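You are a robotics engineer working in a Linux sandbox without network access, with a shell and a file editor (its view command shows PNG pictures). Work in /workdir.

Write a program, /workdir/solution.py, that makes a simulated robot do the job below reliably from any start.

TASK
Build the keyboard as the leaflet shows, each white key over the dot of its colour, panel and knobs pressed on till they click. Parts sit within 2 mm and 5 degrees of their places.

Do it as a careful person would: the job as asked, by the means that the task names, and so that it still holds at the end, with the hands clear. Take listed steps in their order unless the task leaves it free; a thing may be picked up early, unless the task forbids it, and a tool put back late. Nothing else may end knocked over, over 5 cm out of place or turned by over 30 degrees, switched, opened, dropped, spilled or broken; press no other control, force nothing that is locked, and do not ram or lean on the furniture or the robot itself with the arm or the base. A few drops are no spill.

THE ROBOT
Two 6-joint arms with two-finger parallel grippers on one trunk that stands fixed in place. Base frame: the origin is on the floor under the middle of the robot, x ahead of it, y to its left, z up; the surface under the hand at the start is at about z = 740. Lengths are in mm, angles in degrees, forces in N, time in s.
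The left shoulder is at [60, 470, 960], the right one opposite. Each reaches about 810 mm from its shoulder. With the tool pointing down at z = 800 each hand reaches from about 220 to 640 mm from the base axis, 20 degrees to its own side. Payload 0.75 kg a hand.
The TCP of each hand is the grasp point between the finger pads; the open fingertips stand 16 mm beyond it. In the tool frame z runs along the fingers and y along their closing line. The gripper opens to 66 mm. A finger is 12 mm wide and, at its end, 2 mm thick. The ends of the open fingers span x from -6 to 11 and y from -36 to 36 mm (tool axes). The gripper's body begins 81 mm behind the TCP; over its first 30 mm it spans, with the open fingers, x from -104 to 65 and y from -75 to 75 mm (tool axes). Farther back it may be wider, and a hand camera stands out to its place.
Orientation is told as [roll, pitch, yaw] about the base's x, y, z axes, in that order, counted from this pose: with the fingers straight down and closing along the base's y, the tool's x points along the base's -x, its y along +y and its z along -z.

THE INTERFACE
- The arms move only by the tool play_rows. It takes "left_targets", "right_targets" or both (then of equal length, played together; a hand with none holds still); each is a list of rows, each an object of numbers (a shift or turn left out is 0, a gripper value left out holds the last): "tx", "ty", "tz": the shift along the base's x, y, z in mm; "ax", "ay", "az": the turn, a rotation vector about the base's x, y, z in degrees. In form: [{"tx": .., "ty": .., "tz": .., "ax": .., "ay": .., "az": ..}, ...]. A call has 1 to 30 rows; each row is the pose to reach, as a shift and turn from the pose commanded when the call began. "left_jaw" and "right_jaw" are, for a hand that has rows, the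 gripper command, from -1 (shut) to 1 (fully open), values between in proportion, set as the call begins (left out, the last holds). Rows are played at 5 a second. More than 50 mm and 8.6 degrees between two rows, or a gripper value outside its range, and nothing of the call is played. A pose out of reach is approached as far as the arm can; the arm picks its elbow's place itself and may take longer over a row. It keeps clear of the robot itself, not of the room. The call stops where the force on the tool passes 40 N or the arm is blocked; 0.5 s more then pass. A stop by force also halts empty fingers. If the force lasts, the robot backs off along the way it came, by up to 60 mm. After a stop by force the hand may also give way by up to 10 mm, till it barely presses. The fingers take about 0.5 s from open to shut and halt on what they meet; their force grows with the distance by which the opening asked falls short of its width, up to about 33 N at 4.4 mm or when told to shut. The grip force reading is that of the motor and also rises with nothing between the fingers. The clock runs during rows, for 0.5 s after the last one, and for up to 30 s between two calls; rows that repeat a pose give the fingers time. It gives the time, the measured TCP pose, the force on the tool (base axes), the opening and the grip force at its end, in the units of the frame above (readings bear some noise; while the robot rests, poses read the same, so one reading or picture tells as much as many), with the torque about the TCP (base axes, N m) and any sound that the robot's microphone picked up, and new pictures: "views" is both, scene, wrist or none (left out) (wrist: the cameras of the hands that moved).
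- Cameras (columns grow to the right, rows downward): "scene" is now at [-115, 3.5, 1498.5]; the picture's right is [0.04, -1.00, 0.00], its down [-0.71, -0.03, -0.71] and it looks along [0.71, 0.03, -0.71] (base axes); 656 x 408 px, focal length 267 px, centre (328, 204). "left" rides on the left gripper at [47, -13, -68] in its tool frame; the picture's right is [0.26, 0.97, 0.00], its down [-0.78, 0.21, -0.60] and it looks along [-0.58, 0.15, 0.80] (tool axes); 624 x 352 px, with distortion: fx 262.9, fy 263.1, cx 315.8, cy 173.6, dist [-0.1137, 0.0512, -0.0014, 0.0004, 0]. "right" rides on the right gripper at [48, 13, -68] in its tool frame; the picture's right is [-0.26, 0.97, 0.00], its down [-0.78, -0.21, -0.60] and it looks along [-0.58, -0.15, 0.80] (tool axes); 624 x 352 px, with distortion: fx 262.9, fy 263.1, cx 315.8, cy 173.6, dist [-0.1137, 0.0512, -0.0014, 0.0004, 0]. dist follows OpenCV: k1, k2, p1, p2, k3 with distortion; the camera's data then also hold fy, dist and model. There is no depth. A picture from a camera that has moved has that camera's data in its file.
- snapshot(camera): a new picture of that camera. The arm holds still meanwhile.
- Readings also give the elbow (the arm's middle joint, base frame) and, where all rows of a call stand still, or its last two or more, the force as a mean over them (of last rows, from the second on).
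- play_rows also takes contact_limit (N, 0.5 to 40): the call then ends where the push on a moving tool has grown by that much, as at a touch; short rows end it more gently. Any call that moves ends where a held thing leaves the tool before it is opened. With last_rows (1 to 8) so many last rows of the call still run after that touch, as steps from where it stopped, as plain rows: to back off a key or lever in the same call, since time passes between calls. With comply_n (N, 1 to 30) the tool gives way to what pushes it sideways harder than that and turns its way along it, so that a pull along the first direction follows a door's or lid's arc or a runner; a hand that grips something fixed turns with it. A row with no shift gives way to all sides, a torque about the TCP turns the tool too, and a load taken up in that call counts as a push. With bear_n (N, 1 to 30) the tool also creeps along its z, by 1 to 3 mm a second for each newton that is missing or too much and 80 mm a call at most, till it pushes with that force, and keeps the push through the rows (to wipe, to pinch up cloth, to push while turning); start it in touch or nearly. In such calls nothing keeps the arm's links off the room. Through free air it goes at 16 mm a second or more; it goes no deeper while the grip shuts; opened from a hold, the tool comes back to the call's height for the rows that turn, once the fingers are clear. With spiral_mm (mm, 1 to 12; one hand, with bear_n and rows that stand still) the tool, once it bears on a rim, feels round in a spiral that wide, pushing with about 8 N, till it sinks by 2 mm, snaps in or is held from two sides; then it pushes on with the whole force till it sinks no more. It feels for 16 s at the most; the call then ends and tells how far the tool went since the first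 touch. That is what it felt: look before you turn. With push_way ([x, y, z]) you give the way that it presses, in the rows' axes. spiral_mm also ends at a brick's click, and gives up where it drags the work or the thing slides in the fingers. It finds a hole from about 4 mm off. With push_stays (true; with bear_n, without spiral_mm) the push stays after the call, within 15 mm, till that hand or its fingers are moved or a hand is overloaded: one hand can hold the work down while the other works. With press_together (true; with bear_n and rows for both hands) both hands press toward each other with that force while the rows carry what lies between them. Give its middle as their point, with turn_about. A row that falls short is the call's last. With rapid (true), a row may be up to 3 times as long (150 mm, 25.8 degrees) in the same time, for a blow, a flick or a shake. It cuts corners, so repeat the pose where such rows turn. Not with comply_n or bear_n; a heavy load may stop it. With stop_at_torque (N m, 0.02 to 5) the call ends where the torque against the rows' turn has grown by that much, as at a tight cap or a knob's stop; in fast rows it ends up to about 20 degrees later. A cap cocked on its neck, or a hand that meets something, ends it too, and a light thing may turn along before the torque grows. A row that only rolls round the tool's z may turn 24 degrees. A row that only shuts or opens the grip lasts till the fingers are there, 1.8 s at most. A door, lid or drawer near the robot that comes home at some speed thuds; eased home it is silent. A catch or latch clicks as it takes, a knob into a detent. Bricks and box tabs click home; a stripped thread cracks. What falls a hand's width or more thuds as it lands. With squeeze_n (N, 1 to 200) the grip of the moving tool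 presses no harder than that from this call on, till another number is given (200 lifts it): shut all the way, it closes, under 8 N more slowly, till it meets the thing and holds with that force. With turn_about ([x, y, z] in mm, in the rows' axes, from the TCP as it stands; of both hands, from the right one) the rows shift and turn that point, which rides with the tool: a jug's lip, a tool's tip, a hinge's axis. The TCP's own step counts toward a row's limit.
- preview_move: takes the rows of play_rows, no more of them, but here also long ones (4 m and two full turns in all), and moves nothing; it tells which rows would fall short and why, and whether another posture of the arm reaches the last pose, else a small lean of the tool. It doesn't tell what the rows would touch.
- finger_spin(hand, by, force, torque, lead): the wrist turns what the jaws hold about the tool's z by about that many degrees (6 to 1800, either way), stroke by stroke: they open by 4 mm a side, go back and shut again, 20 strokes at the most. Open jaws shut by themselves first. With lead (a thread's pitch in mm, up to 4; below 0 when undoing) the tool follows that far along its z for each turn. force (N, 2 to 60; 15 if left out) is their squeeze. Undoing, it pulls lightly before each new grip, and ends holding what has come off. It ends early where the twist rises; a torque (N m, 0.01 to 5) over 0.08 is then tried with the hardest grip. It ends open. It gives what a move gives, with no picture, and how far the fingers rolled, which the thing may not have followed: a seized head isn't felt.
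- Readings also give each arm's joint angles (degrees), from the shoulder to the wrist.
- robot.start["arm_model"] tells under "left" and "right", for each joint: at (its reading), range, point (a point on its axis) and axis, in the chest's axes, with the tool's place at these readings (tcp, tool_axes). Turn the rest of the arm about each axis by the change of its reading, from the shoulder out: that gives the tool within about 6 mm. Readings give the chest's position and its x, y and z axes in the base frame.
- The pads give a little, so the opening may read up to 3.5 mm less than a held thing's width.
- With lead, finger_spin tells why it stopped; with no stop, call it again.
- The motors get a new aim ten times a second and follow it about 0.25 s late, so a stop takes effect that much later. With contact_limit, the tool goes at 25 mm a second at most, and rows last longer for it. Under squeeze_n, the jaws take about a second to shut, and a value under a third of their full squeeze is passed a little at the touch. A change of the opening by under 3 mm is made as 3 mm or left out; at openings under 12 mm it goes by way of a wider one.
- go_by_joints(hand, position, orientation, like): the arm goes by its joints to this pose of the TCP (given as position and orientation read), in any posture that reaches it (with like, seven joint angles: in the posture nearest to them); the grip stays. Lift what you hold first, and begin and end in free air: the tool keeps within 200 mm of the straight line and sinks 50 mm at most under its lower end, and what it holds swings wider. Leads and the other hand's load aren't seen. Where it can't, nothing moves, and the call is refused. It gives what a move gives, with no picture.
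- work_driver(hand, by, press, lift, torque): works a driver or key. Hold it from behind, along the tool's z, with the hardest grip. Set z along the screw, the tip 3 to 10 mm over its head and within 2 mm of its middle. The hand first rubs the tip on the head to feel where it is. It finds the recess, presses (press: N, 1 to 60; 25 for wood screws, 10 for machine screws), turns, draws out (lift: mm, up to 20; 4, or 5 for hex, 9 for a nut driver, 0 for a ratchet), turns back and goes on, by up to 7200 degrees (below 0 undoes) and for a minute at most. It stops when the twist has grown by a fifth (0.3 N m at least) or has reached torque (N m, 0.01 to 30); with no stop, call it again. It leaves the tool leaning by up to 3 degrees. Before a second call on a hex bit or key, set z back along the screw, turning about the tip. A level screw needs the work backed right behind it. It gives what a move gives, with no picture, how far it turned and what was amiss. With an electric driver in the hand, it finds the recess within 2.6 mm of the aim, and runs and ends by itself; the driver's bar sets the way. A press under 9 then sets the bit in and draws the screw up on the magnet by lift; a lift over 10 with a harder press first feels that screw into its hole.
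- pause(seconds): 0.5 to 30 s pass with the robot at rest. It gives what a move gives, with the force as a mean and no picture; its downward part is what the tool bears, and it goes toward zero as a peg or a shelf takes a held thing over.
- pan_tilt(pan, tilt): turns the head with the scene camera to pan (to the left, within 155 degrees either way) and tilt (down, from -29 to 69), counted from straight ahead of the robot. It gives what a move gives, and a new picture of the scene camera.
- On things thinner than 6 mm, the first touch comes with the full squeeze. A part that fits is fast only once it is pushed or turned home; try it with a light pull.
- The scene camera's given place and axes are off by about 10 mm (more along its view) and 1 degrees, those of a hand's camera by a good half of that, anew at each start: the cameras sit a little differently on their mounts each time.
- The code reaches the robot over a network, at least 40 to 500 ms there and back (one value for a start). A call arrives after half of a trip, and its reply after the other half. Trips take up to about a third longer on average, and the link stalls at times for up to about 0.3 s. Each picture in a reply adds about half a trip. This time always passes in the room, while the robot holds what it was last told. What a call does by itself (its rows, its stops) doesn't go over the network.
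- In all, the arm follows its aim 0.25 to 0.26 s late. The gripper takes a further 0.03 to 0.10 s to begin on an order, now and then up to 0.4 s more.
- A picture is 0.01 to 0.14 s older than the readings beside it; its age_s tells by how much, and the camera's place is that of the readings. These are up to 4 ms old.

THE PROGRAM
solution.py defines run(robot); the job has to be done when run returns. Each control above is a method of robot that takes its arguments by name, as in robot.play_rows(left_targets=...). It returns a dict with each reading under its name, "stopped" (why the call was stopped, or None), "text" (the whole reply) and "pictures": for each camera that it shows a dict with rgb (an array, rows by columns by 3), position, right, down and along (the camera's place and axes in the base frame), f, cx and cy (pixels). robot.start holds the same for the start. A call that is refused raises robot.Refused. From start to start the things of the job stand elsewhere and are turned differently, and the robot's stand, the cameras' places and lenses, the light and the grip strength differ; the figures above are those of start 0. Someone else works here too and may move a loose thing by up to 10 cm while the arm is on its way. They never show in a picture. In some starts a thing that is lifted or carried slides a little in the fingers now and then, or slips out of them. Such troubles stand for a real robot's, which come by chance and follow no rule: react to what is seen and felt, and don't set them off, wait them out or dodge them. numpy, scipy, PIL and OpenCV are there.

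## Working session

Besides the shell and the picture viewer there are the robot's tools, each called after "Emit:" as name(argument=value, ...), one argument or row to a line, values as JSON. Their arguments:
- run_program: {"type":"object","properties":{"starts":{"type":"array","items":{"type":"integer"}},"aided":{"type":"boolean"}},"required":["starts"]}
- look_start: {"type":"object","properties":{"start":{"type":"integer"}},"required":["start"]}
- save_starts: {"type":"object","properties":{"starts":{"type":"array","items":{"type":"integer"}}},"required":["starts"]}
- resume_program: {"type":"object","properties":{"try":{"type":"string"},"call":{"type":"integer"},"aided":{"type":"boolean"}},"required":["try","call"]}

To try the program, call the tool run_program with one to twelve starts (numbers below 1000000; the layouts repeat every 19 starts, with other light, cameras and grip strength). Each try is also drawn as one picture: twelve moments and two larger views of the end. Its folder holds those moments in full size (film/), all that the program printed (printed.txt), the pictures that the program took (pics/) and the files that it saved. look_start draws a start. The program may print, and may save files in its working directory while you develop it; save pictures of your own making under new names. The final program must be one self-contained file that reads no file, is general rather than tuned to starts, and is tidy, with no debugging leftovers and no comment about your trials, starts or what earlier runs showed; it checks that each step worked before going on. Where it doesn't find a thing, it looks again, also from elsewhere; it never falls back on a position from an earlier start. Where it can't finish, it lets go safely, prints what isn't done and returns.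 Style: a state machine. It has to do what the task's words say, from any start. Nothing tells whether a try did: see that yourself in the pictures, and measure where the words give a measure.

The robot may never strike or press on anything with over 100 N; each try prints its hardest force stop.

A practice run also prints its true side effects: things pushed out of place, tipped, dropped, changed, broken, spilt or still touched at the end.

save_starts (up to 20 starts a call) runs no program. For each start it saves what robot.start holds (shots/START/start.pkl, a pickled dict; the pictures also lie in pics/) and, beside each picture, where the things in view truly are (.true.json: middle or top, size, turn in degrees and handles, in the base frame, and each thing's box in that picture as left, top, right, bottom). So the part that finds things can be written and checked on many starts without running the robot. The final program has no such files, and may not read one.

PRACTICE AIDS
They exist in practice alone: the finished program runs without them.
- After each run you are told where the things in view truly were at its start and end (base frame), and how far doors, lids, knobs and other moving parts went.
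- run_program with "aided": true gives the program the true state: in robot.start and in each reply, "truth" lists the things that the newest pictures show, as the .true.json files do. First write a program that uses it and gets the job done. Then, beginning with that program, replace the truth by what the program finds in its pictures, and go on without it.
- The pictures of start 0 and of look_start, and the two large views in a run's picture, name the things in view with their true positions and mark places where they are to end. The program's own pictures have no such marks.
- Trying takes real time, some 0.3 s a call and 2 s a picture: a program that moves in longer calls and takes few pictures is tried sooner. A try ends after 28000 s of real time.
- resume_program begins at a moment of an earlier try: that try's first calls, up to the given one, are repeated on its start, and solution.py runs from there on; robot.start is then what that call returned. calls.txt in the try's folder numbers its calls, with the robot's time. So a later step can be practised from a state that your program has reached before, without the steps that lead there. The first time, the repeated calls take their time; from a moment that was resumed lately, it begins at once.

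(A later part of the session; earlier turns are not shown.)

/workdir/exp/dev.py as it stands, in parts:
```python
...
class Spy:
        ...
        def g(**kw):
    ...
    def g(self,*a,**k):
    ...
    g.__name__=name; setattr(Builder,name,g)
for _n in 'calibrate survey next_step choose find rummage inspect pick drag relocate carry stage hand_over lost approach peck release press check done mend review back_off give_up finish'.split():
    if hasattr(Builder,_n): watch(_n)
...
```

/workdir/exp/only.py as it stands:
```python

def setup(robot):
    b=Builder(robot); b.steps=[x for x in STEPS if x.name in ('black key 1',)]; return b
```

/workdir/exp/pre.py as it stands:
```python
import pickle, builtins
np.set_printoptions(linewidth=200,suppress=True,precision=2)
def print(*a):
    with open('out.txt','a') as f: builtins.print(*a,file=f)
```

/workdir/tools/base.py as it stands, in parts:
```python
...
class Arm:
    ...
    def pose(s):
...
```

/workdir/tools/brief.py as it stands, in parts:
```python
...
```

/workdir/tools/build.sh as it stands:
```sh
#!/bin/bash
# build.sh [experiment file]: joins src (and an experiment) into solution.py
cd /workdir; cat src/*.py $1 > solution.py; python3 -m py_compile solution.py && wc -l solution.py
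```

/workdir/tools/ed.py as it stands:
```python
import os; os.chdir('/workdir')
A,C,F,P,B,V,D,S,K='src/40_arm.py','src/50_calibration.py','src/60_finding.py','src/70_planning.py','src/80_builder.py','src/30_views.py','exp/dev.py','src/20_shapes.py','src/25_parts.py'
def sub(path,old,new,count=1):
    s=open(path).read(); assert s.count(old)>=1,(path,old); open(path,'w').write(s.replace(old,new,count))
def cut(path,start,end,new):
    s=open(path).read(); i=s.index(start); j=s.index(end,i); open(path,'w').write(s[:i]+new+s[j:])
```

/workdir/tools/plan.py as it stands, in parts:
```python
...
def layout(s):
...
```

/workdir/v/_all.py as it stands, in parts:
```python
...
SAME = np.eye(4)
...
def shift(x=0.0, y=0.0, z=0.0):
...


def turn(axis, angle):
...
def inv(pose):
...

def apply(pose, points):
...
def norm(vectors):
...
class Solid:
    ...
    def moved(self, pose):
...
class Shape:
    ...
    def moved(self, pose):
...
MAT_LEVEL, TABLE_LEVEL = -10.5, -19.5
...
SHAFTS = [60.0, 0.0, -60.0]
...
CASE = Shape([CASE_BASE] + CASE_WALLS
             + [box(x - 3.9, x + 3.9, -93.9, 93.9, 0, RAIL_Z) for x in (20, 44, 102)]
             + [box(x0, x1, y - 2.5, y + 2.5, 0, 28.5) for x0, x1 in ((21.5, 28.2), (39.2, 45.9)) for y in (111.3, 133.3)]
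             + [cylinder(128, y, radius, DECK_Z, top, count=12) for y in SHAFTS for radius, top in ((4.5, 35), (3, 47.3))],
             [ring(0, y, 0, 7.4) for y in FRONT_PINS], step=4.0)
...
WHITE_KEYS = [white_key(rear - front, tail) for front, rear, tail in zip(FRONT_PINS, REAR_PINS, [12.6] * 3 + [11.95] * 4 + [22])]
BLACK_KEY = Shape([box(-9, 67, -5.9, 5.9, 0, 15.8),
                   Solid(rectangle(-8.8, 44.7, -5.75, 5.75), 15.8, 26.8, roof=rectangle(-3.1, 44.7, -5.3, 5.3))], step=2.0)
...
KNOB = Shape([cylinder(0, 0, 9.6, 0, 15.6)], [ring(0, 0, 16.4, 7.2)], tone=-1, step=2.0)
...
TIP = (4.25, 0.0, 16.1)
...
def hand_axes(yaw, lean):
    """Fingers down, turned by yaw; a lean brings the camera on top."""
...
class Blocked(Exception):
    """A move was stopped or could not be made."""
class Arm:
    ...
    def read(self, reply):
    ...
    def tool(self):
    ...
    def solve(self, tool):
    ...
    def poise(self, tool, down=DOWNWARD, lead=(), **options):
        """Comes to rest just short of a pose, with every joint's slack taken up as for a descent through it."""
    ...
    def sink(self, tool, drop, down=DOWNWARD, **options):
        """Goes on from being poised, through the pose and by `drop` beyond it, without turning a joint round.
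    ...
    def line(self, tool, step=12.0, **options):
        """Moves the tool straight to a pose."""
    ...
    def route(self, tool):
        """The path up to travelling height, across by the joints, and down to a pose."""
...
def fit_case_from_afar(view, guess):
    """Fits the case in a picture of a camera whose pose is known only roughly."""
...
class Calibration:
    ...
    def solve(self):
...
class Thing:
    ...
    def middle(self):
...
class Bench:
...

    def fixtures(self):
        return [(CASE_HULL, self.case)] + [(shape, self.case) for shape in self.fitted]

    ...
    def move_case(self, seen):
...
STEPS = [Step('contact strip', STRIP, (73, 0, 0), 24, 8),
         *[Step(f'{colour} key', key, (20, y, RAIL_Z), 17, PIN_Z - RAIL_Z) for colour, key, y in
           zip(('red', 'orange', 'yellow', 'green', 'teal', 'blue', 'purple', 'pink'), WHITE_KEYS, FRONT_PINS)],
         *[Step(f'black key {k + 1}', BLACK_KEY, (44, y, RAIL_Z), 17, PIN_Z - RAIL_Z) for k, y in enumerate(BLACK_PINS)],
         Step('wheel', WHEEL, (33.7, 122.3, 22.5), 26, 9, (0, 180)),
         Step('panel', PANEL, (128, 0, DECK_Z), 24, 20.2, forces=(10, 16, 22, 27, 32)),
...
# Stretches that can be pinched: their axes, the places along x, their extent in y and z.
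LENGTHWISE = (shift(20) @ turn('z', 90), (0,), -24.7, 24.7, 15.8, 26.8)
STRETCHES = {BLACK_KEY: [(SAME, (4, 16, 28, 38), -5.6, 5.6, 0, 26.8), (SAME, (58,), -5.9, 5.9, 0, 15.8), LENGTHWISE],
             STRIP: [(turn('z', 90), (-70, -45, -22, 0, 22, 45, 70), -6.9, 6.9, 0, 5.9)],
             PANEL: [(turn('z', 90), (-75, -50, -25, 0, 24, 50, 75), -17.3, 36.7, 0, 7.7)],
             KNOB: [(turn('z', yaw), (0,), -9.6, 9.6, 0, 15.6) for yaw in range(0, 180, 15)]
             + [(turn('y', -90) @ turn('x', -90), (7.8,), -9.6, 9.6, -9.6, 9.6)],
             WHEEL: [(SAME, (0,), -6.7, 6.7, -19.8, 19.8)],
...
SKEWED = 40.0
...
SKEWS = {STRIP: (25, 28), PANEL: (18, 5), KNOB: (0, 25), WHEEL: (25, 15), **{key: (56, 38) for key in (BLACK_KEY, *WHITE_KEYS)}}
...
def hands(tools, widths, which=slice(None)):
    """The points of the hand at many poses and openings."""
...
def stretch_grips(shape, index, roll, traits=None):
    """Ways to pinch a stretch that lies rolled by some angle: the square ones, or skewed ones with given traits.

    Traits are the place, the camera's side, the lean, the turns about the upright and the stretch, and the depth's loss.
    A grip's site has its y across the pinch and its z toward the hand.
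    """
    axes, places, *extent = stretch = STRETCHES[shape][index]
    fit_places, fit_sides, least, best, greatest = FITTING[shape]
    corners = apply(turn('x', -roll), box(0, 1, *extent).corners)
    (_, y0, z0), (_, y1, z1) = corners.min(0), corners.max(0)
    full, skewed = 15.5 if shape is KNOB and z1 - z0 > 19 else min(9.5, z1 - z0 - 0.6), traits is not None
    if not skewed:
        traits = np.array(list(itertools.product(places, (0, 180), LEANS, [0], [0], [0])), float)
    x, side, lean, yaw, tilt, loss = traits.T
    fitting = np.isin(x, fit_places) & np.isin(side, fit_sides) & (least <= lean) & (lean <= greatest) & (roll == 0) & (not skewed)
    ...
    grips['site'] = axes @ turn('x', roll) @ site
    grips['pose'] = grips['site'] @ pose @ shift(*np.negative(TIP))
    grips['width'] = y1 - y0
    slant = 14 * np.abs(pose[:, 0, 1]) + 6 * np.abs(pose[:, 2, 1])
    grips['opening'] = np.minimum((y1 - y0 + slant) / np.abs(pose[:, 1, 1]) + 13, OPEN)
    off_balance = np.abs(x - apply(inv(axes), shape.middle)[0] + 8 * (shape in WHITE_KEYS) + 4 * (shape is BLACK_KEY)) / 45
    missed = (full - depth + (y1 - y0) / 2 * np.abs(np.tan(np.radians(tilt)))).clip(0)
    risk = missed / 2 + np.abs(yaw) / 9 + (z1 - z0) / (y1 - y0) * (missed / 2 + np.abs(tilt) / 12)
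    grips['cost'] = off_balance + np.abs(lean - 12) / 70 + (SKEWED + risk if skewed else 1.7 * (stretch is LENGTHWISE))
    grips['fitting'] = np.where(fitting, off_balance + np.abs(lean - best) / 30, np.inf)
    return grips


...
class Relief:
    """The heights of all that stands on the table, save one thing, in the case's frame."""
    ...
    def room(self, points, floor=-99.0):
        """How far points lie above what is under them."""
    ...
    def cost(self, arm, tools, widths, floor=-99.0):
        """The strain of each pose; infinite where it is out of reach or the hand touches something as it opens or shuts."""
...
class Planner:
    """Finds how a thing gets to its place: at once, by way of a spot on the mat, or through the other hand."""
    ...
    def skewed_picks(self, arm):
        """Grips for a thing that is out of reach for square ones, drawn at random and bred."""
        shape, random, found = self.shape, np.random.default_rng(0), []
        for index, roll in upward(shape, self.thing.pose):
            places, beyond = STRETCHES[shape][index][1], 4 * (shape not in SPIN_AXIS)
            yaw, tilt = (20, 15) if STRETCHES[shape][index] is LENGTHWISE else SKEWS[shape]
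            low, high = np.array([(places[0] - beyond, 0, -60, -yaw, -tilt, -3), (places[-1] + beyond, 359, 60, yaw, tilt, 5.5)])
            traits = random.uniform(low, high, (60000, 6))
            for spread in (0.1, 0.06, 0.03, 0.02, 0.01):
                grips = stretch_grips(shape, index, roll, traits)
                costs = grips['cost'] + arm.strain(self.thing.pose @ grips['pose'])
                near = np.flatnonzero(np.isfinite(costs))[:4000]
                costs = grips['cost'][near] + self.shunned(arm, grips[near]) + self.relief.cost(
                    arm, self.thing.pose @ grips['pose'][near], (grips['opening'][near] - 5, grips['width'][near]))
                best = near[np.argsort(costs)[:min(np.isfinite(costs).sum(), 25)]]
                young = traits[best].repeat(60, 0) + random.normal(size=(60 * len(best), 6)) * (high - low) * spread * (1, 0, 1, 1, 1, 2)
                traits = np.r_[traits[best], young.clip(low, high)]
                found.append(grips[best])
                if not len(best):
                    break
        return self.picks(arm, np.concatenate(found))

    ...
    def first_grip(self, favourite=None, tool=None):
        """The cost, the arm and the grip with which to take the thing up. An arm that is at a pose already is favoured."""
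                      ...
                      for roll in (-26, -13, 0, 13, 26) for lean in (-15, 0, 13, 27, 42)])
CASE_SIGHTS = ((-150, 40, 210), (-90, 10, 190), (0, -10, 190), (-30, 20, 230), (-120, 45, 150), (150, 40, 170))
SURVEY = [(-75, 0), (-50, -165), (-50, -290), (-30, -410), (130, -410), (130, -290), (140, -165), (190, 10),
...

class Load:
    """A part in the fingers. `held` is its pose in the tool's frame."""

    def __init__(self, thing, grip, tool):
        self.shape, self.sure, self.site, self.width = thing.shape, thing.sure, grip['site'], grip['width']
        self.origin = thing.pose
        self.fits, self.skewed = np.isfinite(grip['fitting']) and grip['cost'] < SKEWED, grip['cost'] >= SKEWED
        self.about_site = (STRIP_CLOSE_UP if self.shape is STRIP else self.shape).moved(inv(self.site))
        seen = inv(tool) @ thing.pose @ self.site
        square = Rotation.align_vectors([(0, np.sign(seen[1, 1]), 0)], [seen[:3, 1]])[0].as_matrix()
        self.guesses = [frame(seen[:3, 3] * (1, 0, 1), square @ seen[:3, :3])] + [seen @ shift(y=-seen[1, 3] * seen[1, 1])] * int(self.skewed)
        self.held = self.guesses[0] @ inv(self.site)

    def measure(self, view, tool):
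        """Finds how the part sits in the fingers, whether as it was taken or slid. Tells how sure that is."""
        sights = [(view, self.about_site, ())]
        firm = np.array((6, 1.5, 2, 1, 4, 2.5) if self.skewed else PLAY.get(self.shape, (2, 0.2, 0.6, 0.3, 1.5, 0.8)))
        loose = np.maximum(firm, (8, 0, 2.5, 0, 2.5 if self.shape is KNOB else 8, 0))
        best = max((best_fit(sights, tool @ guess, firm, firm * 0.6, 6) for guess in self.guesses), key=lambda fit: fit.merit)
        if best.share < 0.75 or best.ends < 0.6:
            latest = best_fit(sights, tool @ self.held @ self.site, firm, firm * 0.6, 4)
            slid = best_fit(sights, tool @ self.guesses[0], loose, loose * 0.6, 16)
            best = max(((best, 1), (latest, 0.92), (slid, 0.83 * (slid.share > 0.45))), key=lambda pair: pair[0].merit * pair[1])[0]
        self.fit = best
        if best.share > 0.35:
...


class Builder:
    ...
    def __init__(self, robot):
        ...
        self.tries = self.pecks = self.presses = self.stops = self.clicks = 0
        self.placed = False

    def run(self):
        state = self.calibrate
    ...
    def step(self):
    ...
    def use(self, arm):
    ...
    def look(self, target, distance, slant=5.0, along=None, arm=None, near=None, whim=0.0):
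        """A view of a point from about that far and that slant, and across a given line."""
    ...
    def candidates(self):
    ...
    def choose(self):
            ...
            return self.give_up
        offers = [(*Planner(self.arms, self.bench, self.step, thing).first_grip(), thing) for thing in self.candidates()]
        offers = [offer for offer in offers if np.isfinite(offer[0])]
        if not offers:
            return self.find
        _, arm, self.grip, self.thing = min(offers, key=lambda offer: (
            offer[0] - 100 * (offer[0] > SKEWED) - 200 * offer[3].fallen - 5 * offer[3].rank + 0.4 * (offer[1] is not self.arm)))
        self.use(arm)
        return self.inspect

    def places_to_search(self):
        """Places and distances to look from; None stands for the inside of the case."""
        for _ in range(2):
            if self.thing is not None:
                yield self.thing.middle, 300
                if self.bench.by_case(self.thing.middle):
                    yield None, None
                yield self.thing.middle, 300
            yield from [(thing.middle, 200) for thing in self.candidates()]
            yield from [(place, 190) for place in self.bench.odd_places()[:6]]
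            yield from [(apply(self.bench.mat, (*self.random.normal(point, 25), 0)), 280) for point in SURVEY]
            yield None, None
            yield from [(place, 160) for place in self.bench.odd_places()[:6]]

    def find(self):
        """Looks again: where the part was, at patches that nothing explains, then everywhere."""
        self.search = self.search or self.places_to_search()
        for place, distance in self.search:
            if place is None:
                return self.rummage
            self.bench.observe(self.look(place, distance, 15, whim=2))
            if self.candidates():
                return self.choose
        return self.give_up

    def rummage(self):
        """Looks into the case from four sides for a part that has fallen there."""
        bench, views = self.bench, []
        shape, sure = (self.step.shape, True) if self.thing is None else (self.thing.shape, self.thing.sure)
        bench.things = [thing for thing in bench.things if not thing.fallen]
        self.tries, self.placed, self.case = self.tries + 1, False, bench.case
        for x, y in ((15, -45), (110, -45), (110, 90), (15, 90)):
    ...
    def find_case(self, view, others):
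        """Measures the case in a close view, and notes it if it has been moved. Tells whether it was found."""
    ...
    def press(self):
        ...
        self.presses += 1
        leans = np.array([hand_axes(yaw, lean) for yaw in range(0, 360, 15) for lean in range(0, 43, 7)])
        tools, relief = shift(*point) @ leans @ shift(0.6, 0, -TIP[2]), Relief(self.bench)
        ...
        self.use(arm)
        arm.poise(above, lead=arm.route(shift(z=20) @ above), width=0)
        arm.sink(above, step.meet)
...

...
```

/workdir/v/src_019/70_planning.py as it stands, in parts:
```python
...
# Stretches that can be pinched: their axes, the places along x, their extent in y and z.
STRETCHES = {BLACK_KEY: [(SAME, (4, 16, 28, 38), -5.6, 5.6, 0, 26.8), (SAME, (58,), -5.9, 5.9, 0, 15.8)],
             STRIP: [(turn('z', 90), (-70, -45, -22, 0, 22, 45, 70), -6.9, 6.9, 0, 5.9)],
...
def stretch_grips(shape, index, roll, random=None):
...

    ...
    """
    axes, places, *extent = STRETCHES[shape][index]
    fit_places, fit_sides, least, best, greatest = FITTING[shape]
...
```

View /workdir/v/a.png

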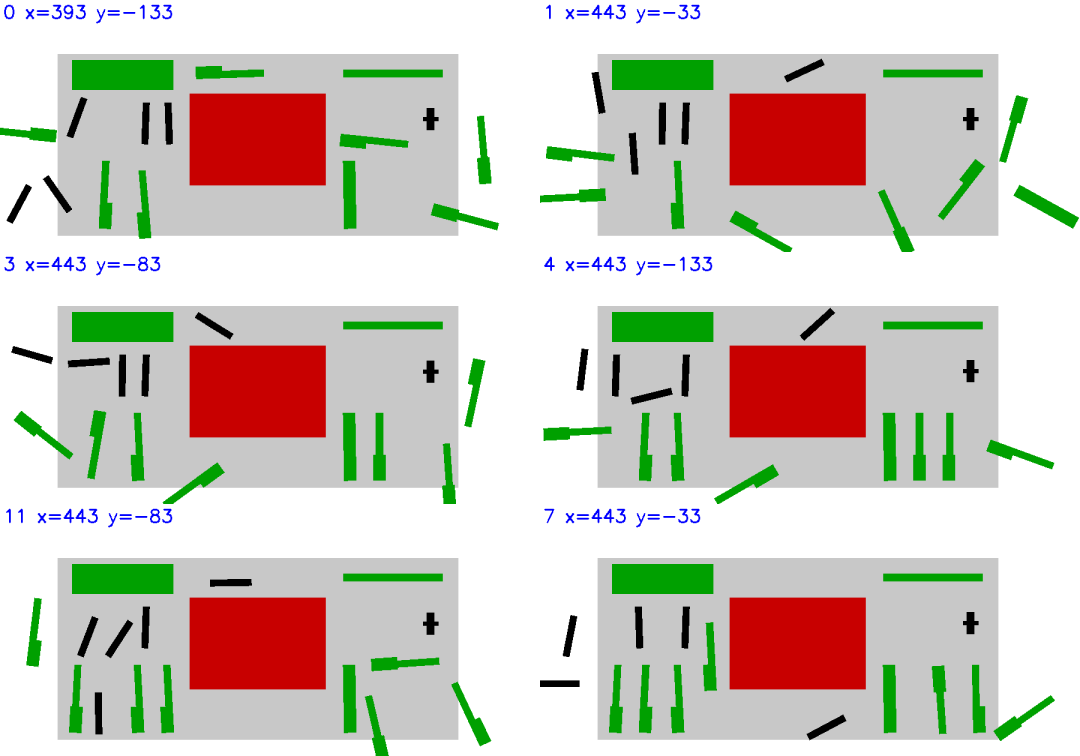

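```bash
cd /workdir && python3 - <<'EOF'
import sys; sys.path.insert(0,'tools')
from ed import *
sub(P,"LENGTHWISE = (shift(20) @ turn('z', 90), (0,), -24.7, 24.7, 15.8, 26.8)\n","")
sub(P,", (SAME, (58,), -5.9, 5.9, 0, 15.8), LENGTHWISE],",", (SAME, (58,), -5.9, 5.9, 0, 15.8)],")
sub(P,"axes, places, *extent = stretch = STRETCHES[shape][index]","axes, places, *extent = STRETCHES[shape][index]")
sub(P,"(SKEWED + risk if skewed else 1.7 * (stretch is LENGTHWISE))","(SKEWED + risk) * skewed")
sub(P,"yaw, tilt = (20, 15) if STRETCHES[shape][index] is LENGTHWISE else SKEWS[shape]","yaw, tilt = SKEWS[shape]")
EOF
cd tools; cat > far3.py <<'EOF'
exec(open('plan.py').read().split("if __name__")[0])
for s in map(int,sys.argv[1].split(',')):
  for pull in (0,25,38,44):
    B=layout(s); t=max((t for t in B.things if t.shape is BLACK_KEY and abs(t.middle[1])<150),key=lambda t:t.middle[0])
    B.things=[x for x in B.things if x.shape not in WHITE_KEYS]; B.fitted=[st.shape.moved(st.slots[0]) for st in STEPS[:9]]; B.case=B.case@shift(-pull)
    t0=time.time(); p=Planner(arms,B,STEPS[9],t); c,a,g=p.first_grip()
    if a is None: print(s,pull,'none'); continue
    Q=inv(g['site'])@g['pose']; T=t.pose@g['pose']
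    print(s,pull,a.side,'cost %.1f'%c,'site',g['site'][:3,3],np.round(Rotation.from_matrix(Q[:3,:3]).as_euler('XZY',degrees=True)),'open %.0f'%g['opening'],'room %.1f'%p.relief.room(hands(T[None],g['opening'])).min(),np.round(a.solve(T)),round(time.time()-t0,1))
EOF
python3 far3.py 1,3,4,11
```

```text
1 0 left cost 81.0 site [ 0.94  0.   23.6 ] [ -8.  29. 135.] open 30 room 0.3 [38. 69. 36.  7. 34.  1.] 0.7
1 25 left cost 72.3 site [ 0.    0.   21.86] [  2.  20. 138.] open 30 room 1.5 [ 39.  68.  38.   5.  31. -10.] 0.8
1 38 left cost 69.4 site [ 0.88  0.   21.98] [  5.  -3. 125.] open 25 room 12.7 [ 33.  68.  44.  59.  30. -81.] 0.8
1 44 left cost 67.5 site [ 0.   0.  21.9] [  0.   1. 122.] open 24 room 12.9 [ 32.  68.  48.  69.  28. -85.] 0.9
3 0 left cost 79.4 site [61.07  0.   11.46] [160. -50. -29.] open 48 room 1.0 [ 30.  68.  42.  37.  33. -70.] 0.7
3 25 right cost 70.0 site [ 0.    0.   22.31] [  0. -15. 140.] open 28 room 5.0 [39. 68. 37.  5. 35. -7.] 0.8
3 38 right cost 68.8 site [ 0.08  0.   22.03] [ -0.  -9. 139.] open 27 room 5.0 [ 38.  68.  38.  12.  34. -18.] 0.8
3 44 right cost 68.7 site [ 1.02  0.   21.93] [  0.  -8. 140.] open 26 room 5.7 [ 38.  69.  36.  13.  36. -19.] 0.8
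4 0 right cost 69.2 site [56.25  0.   10.27] [-164.   -3.   15.] open 28 room -0.1 [ 31.  67.  37. -14.  57. -96.] 0.8
4 25 right cost 68.9 site [55.3   0.   10.22] [-164.   -5.   22.] open 28 room -0.2 [ 34.  66.  40. -23.  55. -90.] 0.8
4 38 right cost 69.0 site [58.01  0.   10.18] [-164.   -7.   24.] open 29 room -0.3 [ 34.  65.  42. -27.  54. -88.] 0.8
4 44 right cost 68.9 site [54.    0.   10.24] [-163.   -2.   18.] open 28 room -0.3 [ 33.  67.  38. -18.  57. -91.] 0.8
11 0 right cost 90.2 site [ 1.83  0.   23.25] [-151.   47.   56.] open 48 room 0.8 [ 32.  68.  37.  29.  46. 163.] 0.6
11 25 right cost 70.0 site [ 2.11  0.   21.65] [ -5. -14. 130.] open 29 room 14.6 [ 28.  68.  43.  56.  42. -86.] 0.8
11 38 right cost 69.3 site [ 0.3   0.   21.54] [  0. -19. 125.] open 30 room 15.8 [ 28.  67.  48.  65.  39. -88.] 0.9
11 44 right cost 69.3 site [ 2.47  0.   21.94] [ -0. -19. 126.] open 30 room 16.6 [ 28.  67.  46.  62.  40. -85.] 0.9
```

```bash
cd /workdir && python3 - <<'EOF'
import sys; sys.path.insert(0,'tools')
from ed import *
sub(B,"        self.placed = False\n\n    def run","        self.placed = self.drawn = False\n\n    def run")
cut(B,"        offers = [(*Planner(self.arms, self.bench, self.step, thing).first_grip(), thing)","    def places_to_search",'''        offers = [(*Planner(self.arms, self.bench, self.step, thing).first_grip(), thing) for thing in self.candidates()]
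        if not self.drawn and any((grip is None or grip['cost'] > SKEWED + 7) and self.bench.behind_case(thing.middle)
                                  for _, _, grip, thing in offers):
            return self.draw_case
        offers = [offer for offer in offers if np.isfinite(offer[0])]
        if not offers:
            return self.find
        _, arm, self.grip, self.thing = min(offers, key=lambda offer: (
            offer[0] - 100 * (offer[0] > SKEWED) - 200 * offer[3].fallen - 5 * offer[3].rank + 0.4 * (offer[1] is not self.arm)))
        self.use(arm)
        return self.inspect

    def reach_for(self, point, tip, width):
        """Turns to the arm that can best put a point of its fingertips on a point of the case. Gives the tool's pose."""
        tools, relief = shift(*point) @ TOUCH_AXES @ shift(*np.negative(tip)), Relief(self.bench)
        costs = [relief.cost(arm, shift(z=1) @ tools, [width]) + 4 * (1 + tools[:, 2, 2]) + (arm is not self.arm)
                 + np.abs(arm.solve(tools) - arm.joints).max(1) / 150 + arm.solve(tools)[:, 1].clip(58) / 4 for arm in self.arms]
        which, k = np.unravel_index(np.argmin(costs), np.shape(costs))
        if np.isinf(costs[which][k]):
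            raise Blocked('out of reach')
        self.use(self.arms[which])
        return tools[k]

    def draw_case(self):
        """Pulls the case a little toward the robot by a bare shaft, to make room for a hand behind it."""
        bench, self.drawn = self.bench, True
        front = np.array([(CASE.low[0] - gap, y, MAT_LEVEL) for gap in range(4, 50, 2) for y in np.linspace(CASE.low[1], CASE.high[1], 60)])
        gaps = CASE.low[0] - front[Relief(bench).room(apply(bench.case, front)) < -1, 0]
        pull = min(gaps.min(initial=99) - 6, MAX_PULL, bench.case[0, 3] - NEAREST_CASE)
        if pull < 10:
            return self.choose
        y = SHAFTS[1 + (bench.missing.count(KNOB) < 2)]
        above = shift(z=14) @ self.reach_for(apply(bench.case, (128, y, 38.5)), TIP, 26)
        arm = self.arm
        arm.poise(above, lead=arm.route(shift(z=15) @ above), width=26)
        arm.sink(above, 14)
        arm.grip(0, 5)
        start = arm.tool
        try:
            if 1.5 < arm.width < 10:
                arm.line(shift(*-pull * bench.case[:3, 0]) @ start, 3.0, learn=0, rest=2)
        finally:
            bench.move_case(shift(*(apply(arm.tool, TIP) - apply(start, TIP))) @ bench.case)
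            arm.grip(26, 3)
        arm.line(shift(z=32) @ arm.tool, 8.0, learn=0)
        return self.locate_case

    def locate_case(self):
        """Looks where the case has got to."""
        for attempt in range(3):
            view = self.look(apply(self.bench.case, (64, 23, 15)), 230, 15, whim=attempt)
            fit = fit_case_from_afar(view, self.bench.case)
            self.case = fit.pose if fit.share > 0.3 else self.bench.case
            if self.find_case(view, []):
                self.bench.move_case(self.case)
                break
        return self.choose

''')
cut(B,"        leans = np.array([hand_axes(yaw, lean) for yaw in range(0, 360, 15)","        arm.poise(above, lead=arm.route(shift(z=20) @ above), width=0)",'''        above = shift(z=step.meet) @ self.reach_for(point, (-0.6, 0, TIP[2]), 0)
        arm = self.arm
''')
sub(B,"CASE_SIGHTS = ","TOUCH_AXES = np.array([hand_axes(yaw, lean) for yaw in range(0, 360, 15) for lean in range(0, 43, 7)])\nCASE_SIGHTS = ")
sub(B,"\n\nclass Load:","# The case may be pulled this far toward the robot, and no nearer to it than this.\nMAX_PULL, NEAREST_CASE = 36.0, 390.0\n\n\nclass Load:")
sub(F,"    def fixtures(self):",'''    def behind_case(self, point):
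        x, y, _ = apply(inv(self.case), point)
        return CASE.high[0] < x < CASE.high[0] + 80 and CASE.low[1] - 20 < y < CASE.high[1] + 20

    def fixtures(self):''')
sub(D,"pick drag relocate","pick draw_case locate_case relocate")
EOF
cat src/20_shapes.py | sed -n 1,95p; tools/build.sh "exp/pre.py exp/dev.py exp/only.py"
```

```text
# ---------------------------------------------------------------- shapes

class Solid:
    """A convex prism over an anticlockwise outline, or a frustum from it up to a second one."""

    def __init__(self, outline, bottom, top, place=SAME, smooth=False, roof=None):
        n = len(outline)
        foot, roof = np.c_[outline, np.full(n, bottom)], np.c_[outline if roof is None else roof, np.full(n, top)]
        sides = np.cross(np.roll(foot, -1, 0) - foot, roof - foot)
        self.corners = apply(place, np.r_[foot, roof])
        self.normals = np.r_[sides / norm(sides)[:, None], [[0, 0, -1], [0, 0, 1]]] @ place[:3, :3].T
        self.offsets = (self.normals @ self.corners.T).max(1)
        self.edges = []
        for i in range(n):
            j = (i + 1) % n
            self.edges += [(i, j, i, n, False), (n + i, n + j, i, n + 1, False), (j, n + j, i, j, smooth)]

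    def moved(self, pose):
        other = copy.copy(self)
        other.corners, other.normals = apply(pose, self.corners), self.normals @ pose[:3, :3].T
        other.offsets = self.offsets + other.normals @ pose[:3, 3]
        return other

    def depth(self, points):
        """How far points lie inside (negative: outside)."""
        return (self.offsets - points @ self.normals.T).min(-1)

    def hides(self, points, eye):
        room = self.offsets - 0.15 - points @ self.normals.T
        rate = (eye - points) @ self.normals.T
        reach = room / np.where(np.abs(rate) < 1e-9, 1e-9, rate)
        enter = np.where(rate < 0, reach, 0).max(1)
        return np.maximum(enter, 0) < np.where(rate >= 0, reach, 1).min(1)


def rectangle(x0, x1, y0, y1):
    return [(x0, y0), (x1, y0), (x1, y1), (x0, y1)]


def box(x0, x1, y0, y1, z0, z1):
    return Solid(rectangle(x0, x1, y0, y1), z0, z1)


def circle(x, y, radius, count):
    angles = np.arange(count) * 2 * np.pi / count
    return np.c_[x + radius * np.cos(angles), y + radius * np.sin(angles)]


def cylinder(x, y, radius, z0, z1, place=SAME, count=24):
    return Solid(circle(x, y, radius * (1 + 3.3 / count ** 2), count), z0, z1, place, smooth=True)


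def ring(x, y, z, radius, facing=1):
    """Edge samples of a flat round mark: point, tangent, the two faces' normals, smoothness."""
    flat = circle(0, 0, 1, 16 if radius > 4 else 10)
    return [np.r_[x + radius * c, y + radius * s, z, -s * facing, c * facing, 0, 0, 0, facing, 0, 0, facing, 0] for c, s in flat]


class Shape:
    """A union of solids with samples along its creases. Tone: 1 for white, -1 for black, else 0."""

    def __init__(self, solids, marks=(), tone=0, step=3.0):
        self.solids, self.tone = solids, tone
        rows = []
        for solid in solids:
            for i, j, first, second, smooth in solid.edges:
                a, b = solid.corners[i], solid.corners[j]
                count = max(1, round(norm(b - a) / step))
                rest = np.r_[(b - a) / norm(b - a), solid.normals[first], solid.normals[second], smooth]
                rows += [np.r_[a + (b - a) * (k + 0.5) / count, rest] for k in range(count)]
        rows = np.array(rows)
        covered = [self.depth(rows[:, :3] + 0.1 * sign * (rows[:, 6:9] - rows[:, 9:12]) * (1 - rows[:, 12:])) > 0
                   for sign in (1, -1)]
        buried = self.depth(rows[:, :3] + 0.1 * (rows[:, 6:9] + rows[:, 9:12])) > 0
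        rows = rows[~buried & ((covered[0] == covered[1]) | (rows[:, 12] > 0))]
        self.samples = np.array(list(rows) + [row for mark in marks for row in mark])
        self.corners = np.concatenate([solid.corners for solid in solids])
        self.low, self.high = self.corners.min(0), self.corners.max(0)
        self.middle = (self.low + self.high) / 2

    def moved(self, pose):
        other = copy.copy(self)
        other.solids, other.corners = [solid.moved(pose) for solid in self.solids], apply(pose, self.corners)
        ways = self.samples[:, 3:12].reshape(-1, 3, 3) @ pose[:3, :3].T
        other.middle = apply(pose, self.middle)
        other.samples = np.c_[apply(pose, self.samples[:, :3]), ways.reshape(-1, 9), self.samples[:, 12]]
        return other

    def depth(self, points):
        return np.max([solid.depth(points) for solid in self.solids], 0)

    def hides(self, points, eye):
        return np.any([solid.hides(points, eye) for solid in self.solids], 0)


2342 solution.py
```

```bash
cd /workdir && python3 - <<'EOF'
import sys; sys.path.insert(0,'tools')
from ed import *
sub(B,'''            if 1.5 < arm.width < 10:
                arm.line(shift(*-pull * bench.case[:3, 0]) @ start, 3.0, learn=0, rest=2)
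''','''            for length in (10, pull) if 1.5 < arm.width < 10 else ():
                arm.line(shift(*-length * bench.case[:3, 0]) @ start, 3.0, learn=0, rest=2)
                if norm(arm.tool[:2, 3] - start[:2, 3]) < 2:
                    break
''')
EOF
tools/build.sh "exp/pre.py exp/dev.py exp/only.py"
```

```text
2344 solution.py
```

Emit:
run_program(
  starts=[11,3,1],
)

```text
start 11: the program ran to its end; ended at 316 s after 82 calls; force stops 0; side effects: none; picture: runs/024_start11/film.png
truly, at the start (base frame, mm): red dot piano key middle [528.0, 350.0, 748.0], turned -97.0 degrees; black piano key middle [620.0, -10.0, 762.0], turned 1.0 degrees; orange dot piano key middle [349.0, -279.0, 757.0], turned -77.0 degrees; black piano key middle [537.0, 148.0, 762.0], turned -92.0 degrees; yellow dot piano key middle [405.0, 110.0, 757.0], turned -87.0 degrees; green dot piano key middle [379.0, -455.0, 754.0], turned -65.0 degrees; black piano key middle [516.0, 197.0, 762.0], turned -123.0 degrees; teal dot piano key middle [405.0, 275.0, 757.0], turned -93.0 degrees; black piano key middle [378.0, 235.0, 762.0], turned -89.0 degrees; blue dot piano key middle [472.0, -333.0, 757.0], turned -176.0 degrees; black piano key middle [520.0, 255.0, 762.0], turned -111.0 degrees; purple dot piano key middle [405.0, 165.0, 757.0], turned -87.0 degrees; pink dot piano key middle [405.0, -230.0, 757.0], turned -89.0 degrees; contact strip middle [630.0, -310.0, 761.0], turned -90.0 degrees; modulation wheel middle [544.0, -380.0, 771.0], turned -90.0 degrees; control panel middle [627.0, 190.0, 761.0], turned -90.0 degrees
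truly, at the end (base frame, mm): red dot piano key middle [528.0, 350.0, 748.0], turned -97.0 degrees; black piano key middle [497.0, -15.0, 782.0], turned -95.0 degrees; orange dot piano key middle [349.0, -279.0, 757.0], turned -78.0 degrees; black piano key middle [537.0, 148.0, 762.0], turned -92.0 degrees; yellow dot piano key middle [405.0, 110.0, 757.0], turned -87.0 degrees; green dot piano key middle [379.0, -455.0, 754.0], turned -65.0 degrees; black piano key middle [516.0, 197.0, 762.0], turned -123.0 degrees; teal dot piano key middle [405.0, 275.0, 757.0], turned -93.0 degrees; black piano key middle [378.0, 235.0, 762.0], turned -89.0 degrees; blue dot piano key middle [472.0, -333.0, 757.0], turned -176.0 degrees; black piano key middle [520.0, 255.0, 762.0], turned -111.0 degrees; purple dot piano key middle [405.0, 165.0, 757.0], turned -87.0 degrees; pink dot piano key middle [405.0, -230.0, 757.0], turned -89.0 degrees; contact strip middle [630.0, -310.0, 761.0], turned -90.0 degrees; modulation wheel middle [544.0, -380.0, 771.0], turned -90.0 degrees; control panel middle [627.0, 190.0, 761.0], turned -90.0 degrees

start 3: the program ran to its end; ended at 285 s after 85 calls; force stops 0; side effects: none; picture: runs/024_start3/film.png
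truly, at the start (base frame, mm): red dot piano key middle [409.0, 243.0, 757.0], turned 80.0 degrees; black piano key middle [629.0, 21.0, 762.0], turned -32.0 degrees; orange dot piano key middle [405.0, -285.0, 757.0], turned -90.0 degrees; black piano key middle [537.0, 148.0, 762.0], turned -92.0 degrees; yellow dot piano key middle [330.0, 59.0, 757.0], turned 36.0 degrees; green dot piano key middle [505.0, -457.0, 748.0], turned 78.0 degrees; black piano key middle [537.0, 191.0, 762.0], turned -91.0 degrees; teal dot piano key middle [424.0, 336.0, 754.0], turned 142.0 degrees; black piano key middle [561.0, 253.0, 762.0], turned -176.0 degrees; blue dot piano key middle [348.0, -412.0, 757.0], turned -86.0 degrees; black piano key middle [575.0, 358.0, 753.0], turned 164.0 degrees; purple dot piano key middle [405.0, 165.0, 757.0], turned -87.0 degrees; pink dot piano key middle [405.0, -230.0, 757.0], turned -89.0 degrees; contact strip middle [630.0, -310.0, 761.0], turned -90.0 degrees; modulation wheel middle [544.0, -380.0, 771.0], turned -90.0 degrees; control panel middle [627.0, 190.0, 761.0], turned -90.0 degrees
truly, at the end (base frame, mm): red dot piano key middle [409.0, 243.0, 757.0], turned 79.0 degrees; black piano key middle [371.0, 81.0, 762.0], turned 15.0 degrees; orange dot piano key middle [405.0, -285.0, 757.0], turned -90.0 degrees; black piano key middle [537.0, 148.0, 762.0], turned -92.0 degrees; yellow dot piano key middle [330.0, 59.0, 757.0], turned 36.0 degrees; green dot piano key middle [505.0, -457.0, 748.0], turned 78.0 degrees; black piano key middle [494.0, -14.0, 782.0], turned -96.0 degrees; teal dot piano key middle [424.0, 336.0, 754.0], turned 141.0 degrees; black piano key middle [561.0, 253.0, 762.0], turned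 -176.0 degrees; blue dot piano key middle [348.0, -412.0, 757.0], turned -86.0 degrees; black piano key middle [575.0, 358.0, 753.0], turned 164.0 degrees; purple dot piano key middle [405.0, 165.0, 757.0], turned -87.0 degrees; pink dot piano key middle [405.0, -230.0, 757.0], turned -89.0 degrees; contact strip middle [630.0, -310.0, 761.0], turned -90.0 degrees; modulation wheel middle [544.0, -380.0, 771.0], turned -90.0 degrees; control panel middle [627.0, 190.0, 761.0], turned -90.0 degrees

start 1: the program ran to its end; ended at 282 s after 82 calls; force stops 0; side effects: none; picture: runs/024_start1/film.png
truly, at the start (base frame, mm): red dot piano key middle [476.0, 393.0, 754.0], turned 173.0 degrees; black piano key middle [635.0, -22.0, 762.0], turned -155.0 degrees; orange dot piano key middle [355.0, -190.0, 757.0], turned -66.0 degrees; black piano key middle [537.0, 198.0, 762.0], turned -92.0 degrees; yellow dot piano key middle [335.0, 56.0, 757.0], turned 151.0 degrees; green dot piano key middle [415.0, -309.0, 757.0], turned 52.0 degrees; black piano key middle [537.0, 241.0, 762.0], turned -91.0 degrees; teal dot piano key middle [402.0, 409.0, 753.0], turned 3.0 degrees; black piano key middle [481.0, 294.0, 762.0], turned 94.0 degrees; blue dot piano key middle [526.0, -408.0, 748.0], turned 74.0 degrees; black piano key middle [594.0, 359.0, 762.0], turned -80.0 degrees; purple dot piano key middle [405.0, 215.0, 757.0], turned -87.0 degrees; pink dot piano key middle [383.0, -470.0, 748.0], turned -29.0 degrees; contact strip middle [630.0, -260.0, 761.0], turned -90.0 degrees; modulation wheel middle [545.0, -330.0, 771.0], turned -90.0 degrees; control panel middle [627.0, 240.0, 761.0], turned -90.0 degrees
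truly, at the end (base frame, mm): red dot piano key middle [476.0, 393.0, 754.0], turned 173.0 degrees; black piano key middle [373.0, -8.0, 762.0], turned -180.0 degrees; orange dot piano key middle [355.0, -190.0, 757.0], turned -66.0 degrees; black piano key middle [490.0, 49.0, 782.0], turned -91.0 degrees; yellow dot piano key middle [335.0, 56.0, 757.0], turned 151.0 degrees; green dot piano key middle [415.0, -309.0, 757.0], turned 52.0 degrees; black piano key middle [537.0, 241.0, 762.0], turned -91.0 degrees; teal dot piano key middle [402.0, 409.0, 753.0], turned 3.0 degrees; black piano key middle [480.0, 294.0, 762.0], turned 94.0 degrees; blue dot piano key middle [526.0, -408.0, 748.0], turned 74.0 degrees; black piano key middle [594.0, 359.0, 762.0], turned -80.0 degrees; purple dot piano key middle [405.0, 215.0, 757.0], turned -87.0 degrees; pink dot piano key middle [383.0, -470.0, 748.0], turned -29.0 degrees; contact strip middle [630.0, -260.0, 761.0], turned -90.0 degrees; modulation wheel middle [544.0, -330.0, 771.0], turned -90.0 degrees; control panel middle [627.0, 240.0, 761.0], turned -90.0 degrees
```

```bash
cd /workdir && for s in 11 3 1; do python3 tools/brief.py 024_start$s; done; python3 tools/brief.py 024_start11 40 62
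```

```text
 CALIBRATE@0 SURVEY@24
39 t=175 black key 1: c DRAW_CASE@39 LOCATE_CASE@49 c i pR  STAGE@59 c i pR  a k(0.3,10.0)(0.4,0.7) r ch(1.1,-1.1)(1.1,-1.1) DONE@81
81 t=310 : FINISH@81 END@82
 CALIBRATE@0 SURVEY@24
41 t=162 black key 1: c DRAW_CASE@41 LOCATE_CASE@49 c i pR  STAGE@60 c i pL  a k(0.8,8.6)(0.5,1.9) r ch(0.6,-0.9)(0.6,-0.9) DONE@84
84 t=279 : FINISH@84 END@85
 CALIBRATE@0 SURVEY@24
41 t=167 black key 1: c DRAW_CASE@41 LOCATE_CASE@49 c i pL  STAGE@60 c i pL  a k(0.8,8.2)(0.7,2.0) r ch(1.6,5.9)(1.6,5.9) DONE@81
81 t=276 : FINISH@81 END@82
LOCATE_CASE 49 t=206 right black key 1
 case 50 0.85 [0.00 0.00 -0.00 -0.00 -0.00 -0.00]
CHOOSE 50 t=209 right black key 1
 -> right black [200 62 -10 -1 -1 97] cost 44.5 fit inf site [0.0 0.0 21.9] lean 55 open 30
INSPECT 50 t=209 right black key 1
 observe 52 right gone: [] new: []
 measure 52 54 True [0.86 0.68] black [2.4 -0.6 -0.1 0.7 -0.5 0.1] at [200.5 63.7 -10.0 0.3 0.4 96.8]
 -> right black [201 64 -10 0 0 97] cost 44.7 fit inf site [0.1 0.0 20.6] lean 56 open 30
PICK 54 t=233 right black key 1
 sink 57 drop 11.0 lag 5.8 miss [1.73 1.80 5.83] [0.4 -0.6 0.1] q [29 68 46 64 40 -88] F [-7.3, -5.6, 8.1]
 g 9.7
 held 59 share 0.86 change [0.7 0.0 2.2 -0.2 0.8 -0.5]
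CARRY 59 t=245 right black key 1
STAGE 59 t=245 right black key 1
 sink 62 drop 26.0 lag 1.5 miss [-0.08 0.64 1.55] [0.3 -0.2 -0.1] q [44 45 100 101 41 -137] F [-5.1, -6.2, 6.5]
 g 22.7
```

```bash
cd /workdir && tools/build.sh "exp/pre.py exp/dev.py"; rm -rf v/src_025; cp -r src v/src_025
```

```text
2341 solution.py
```

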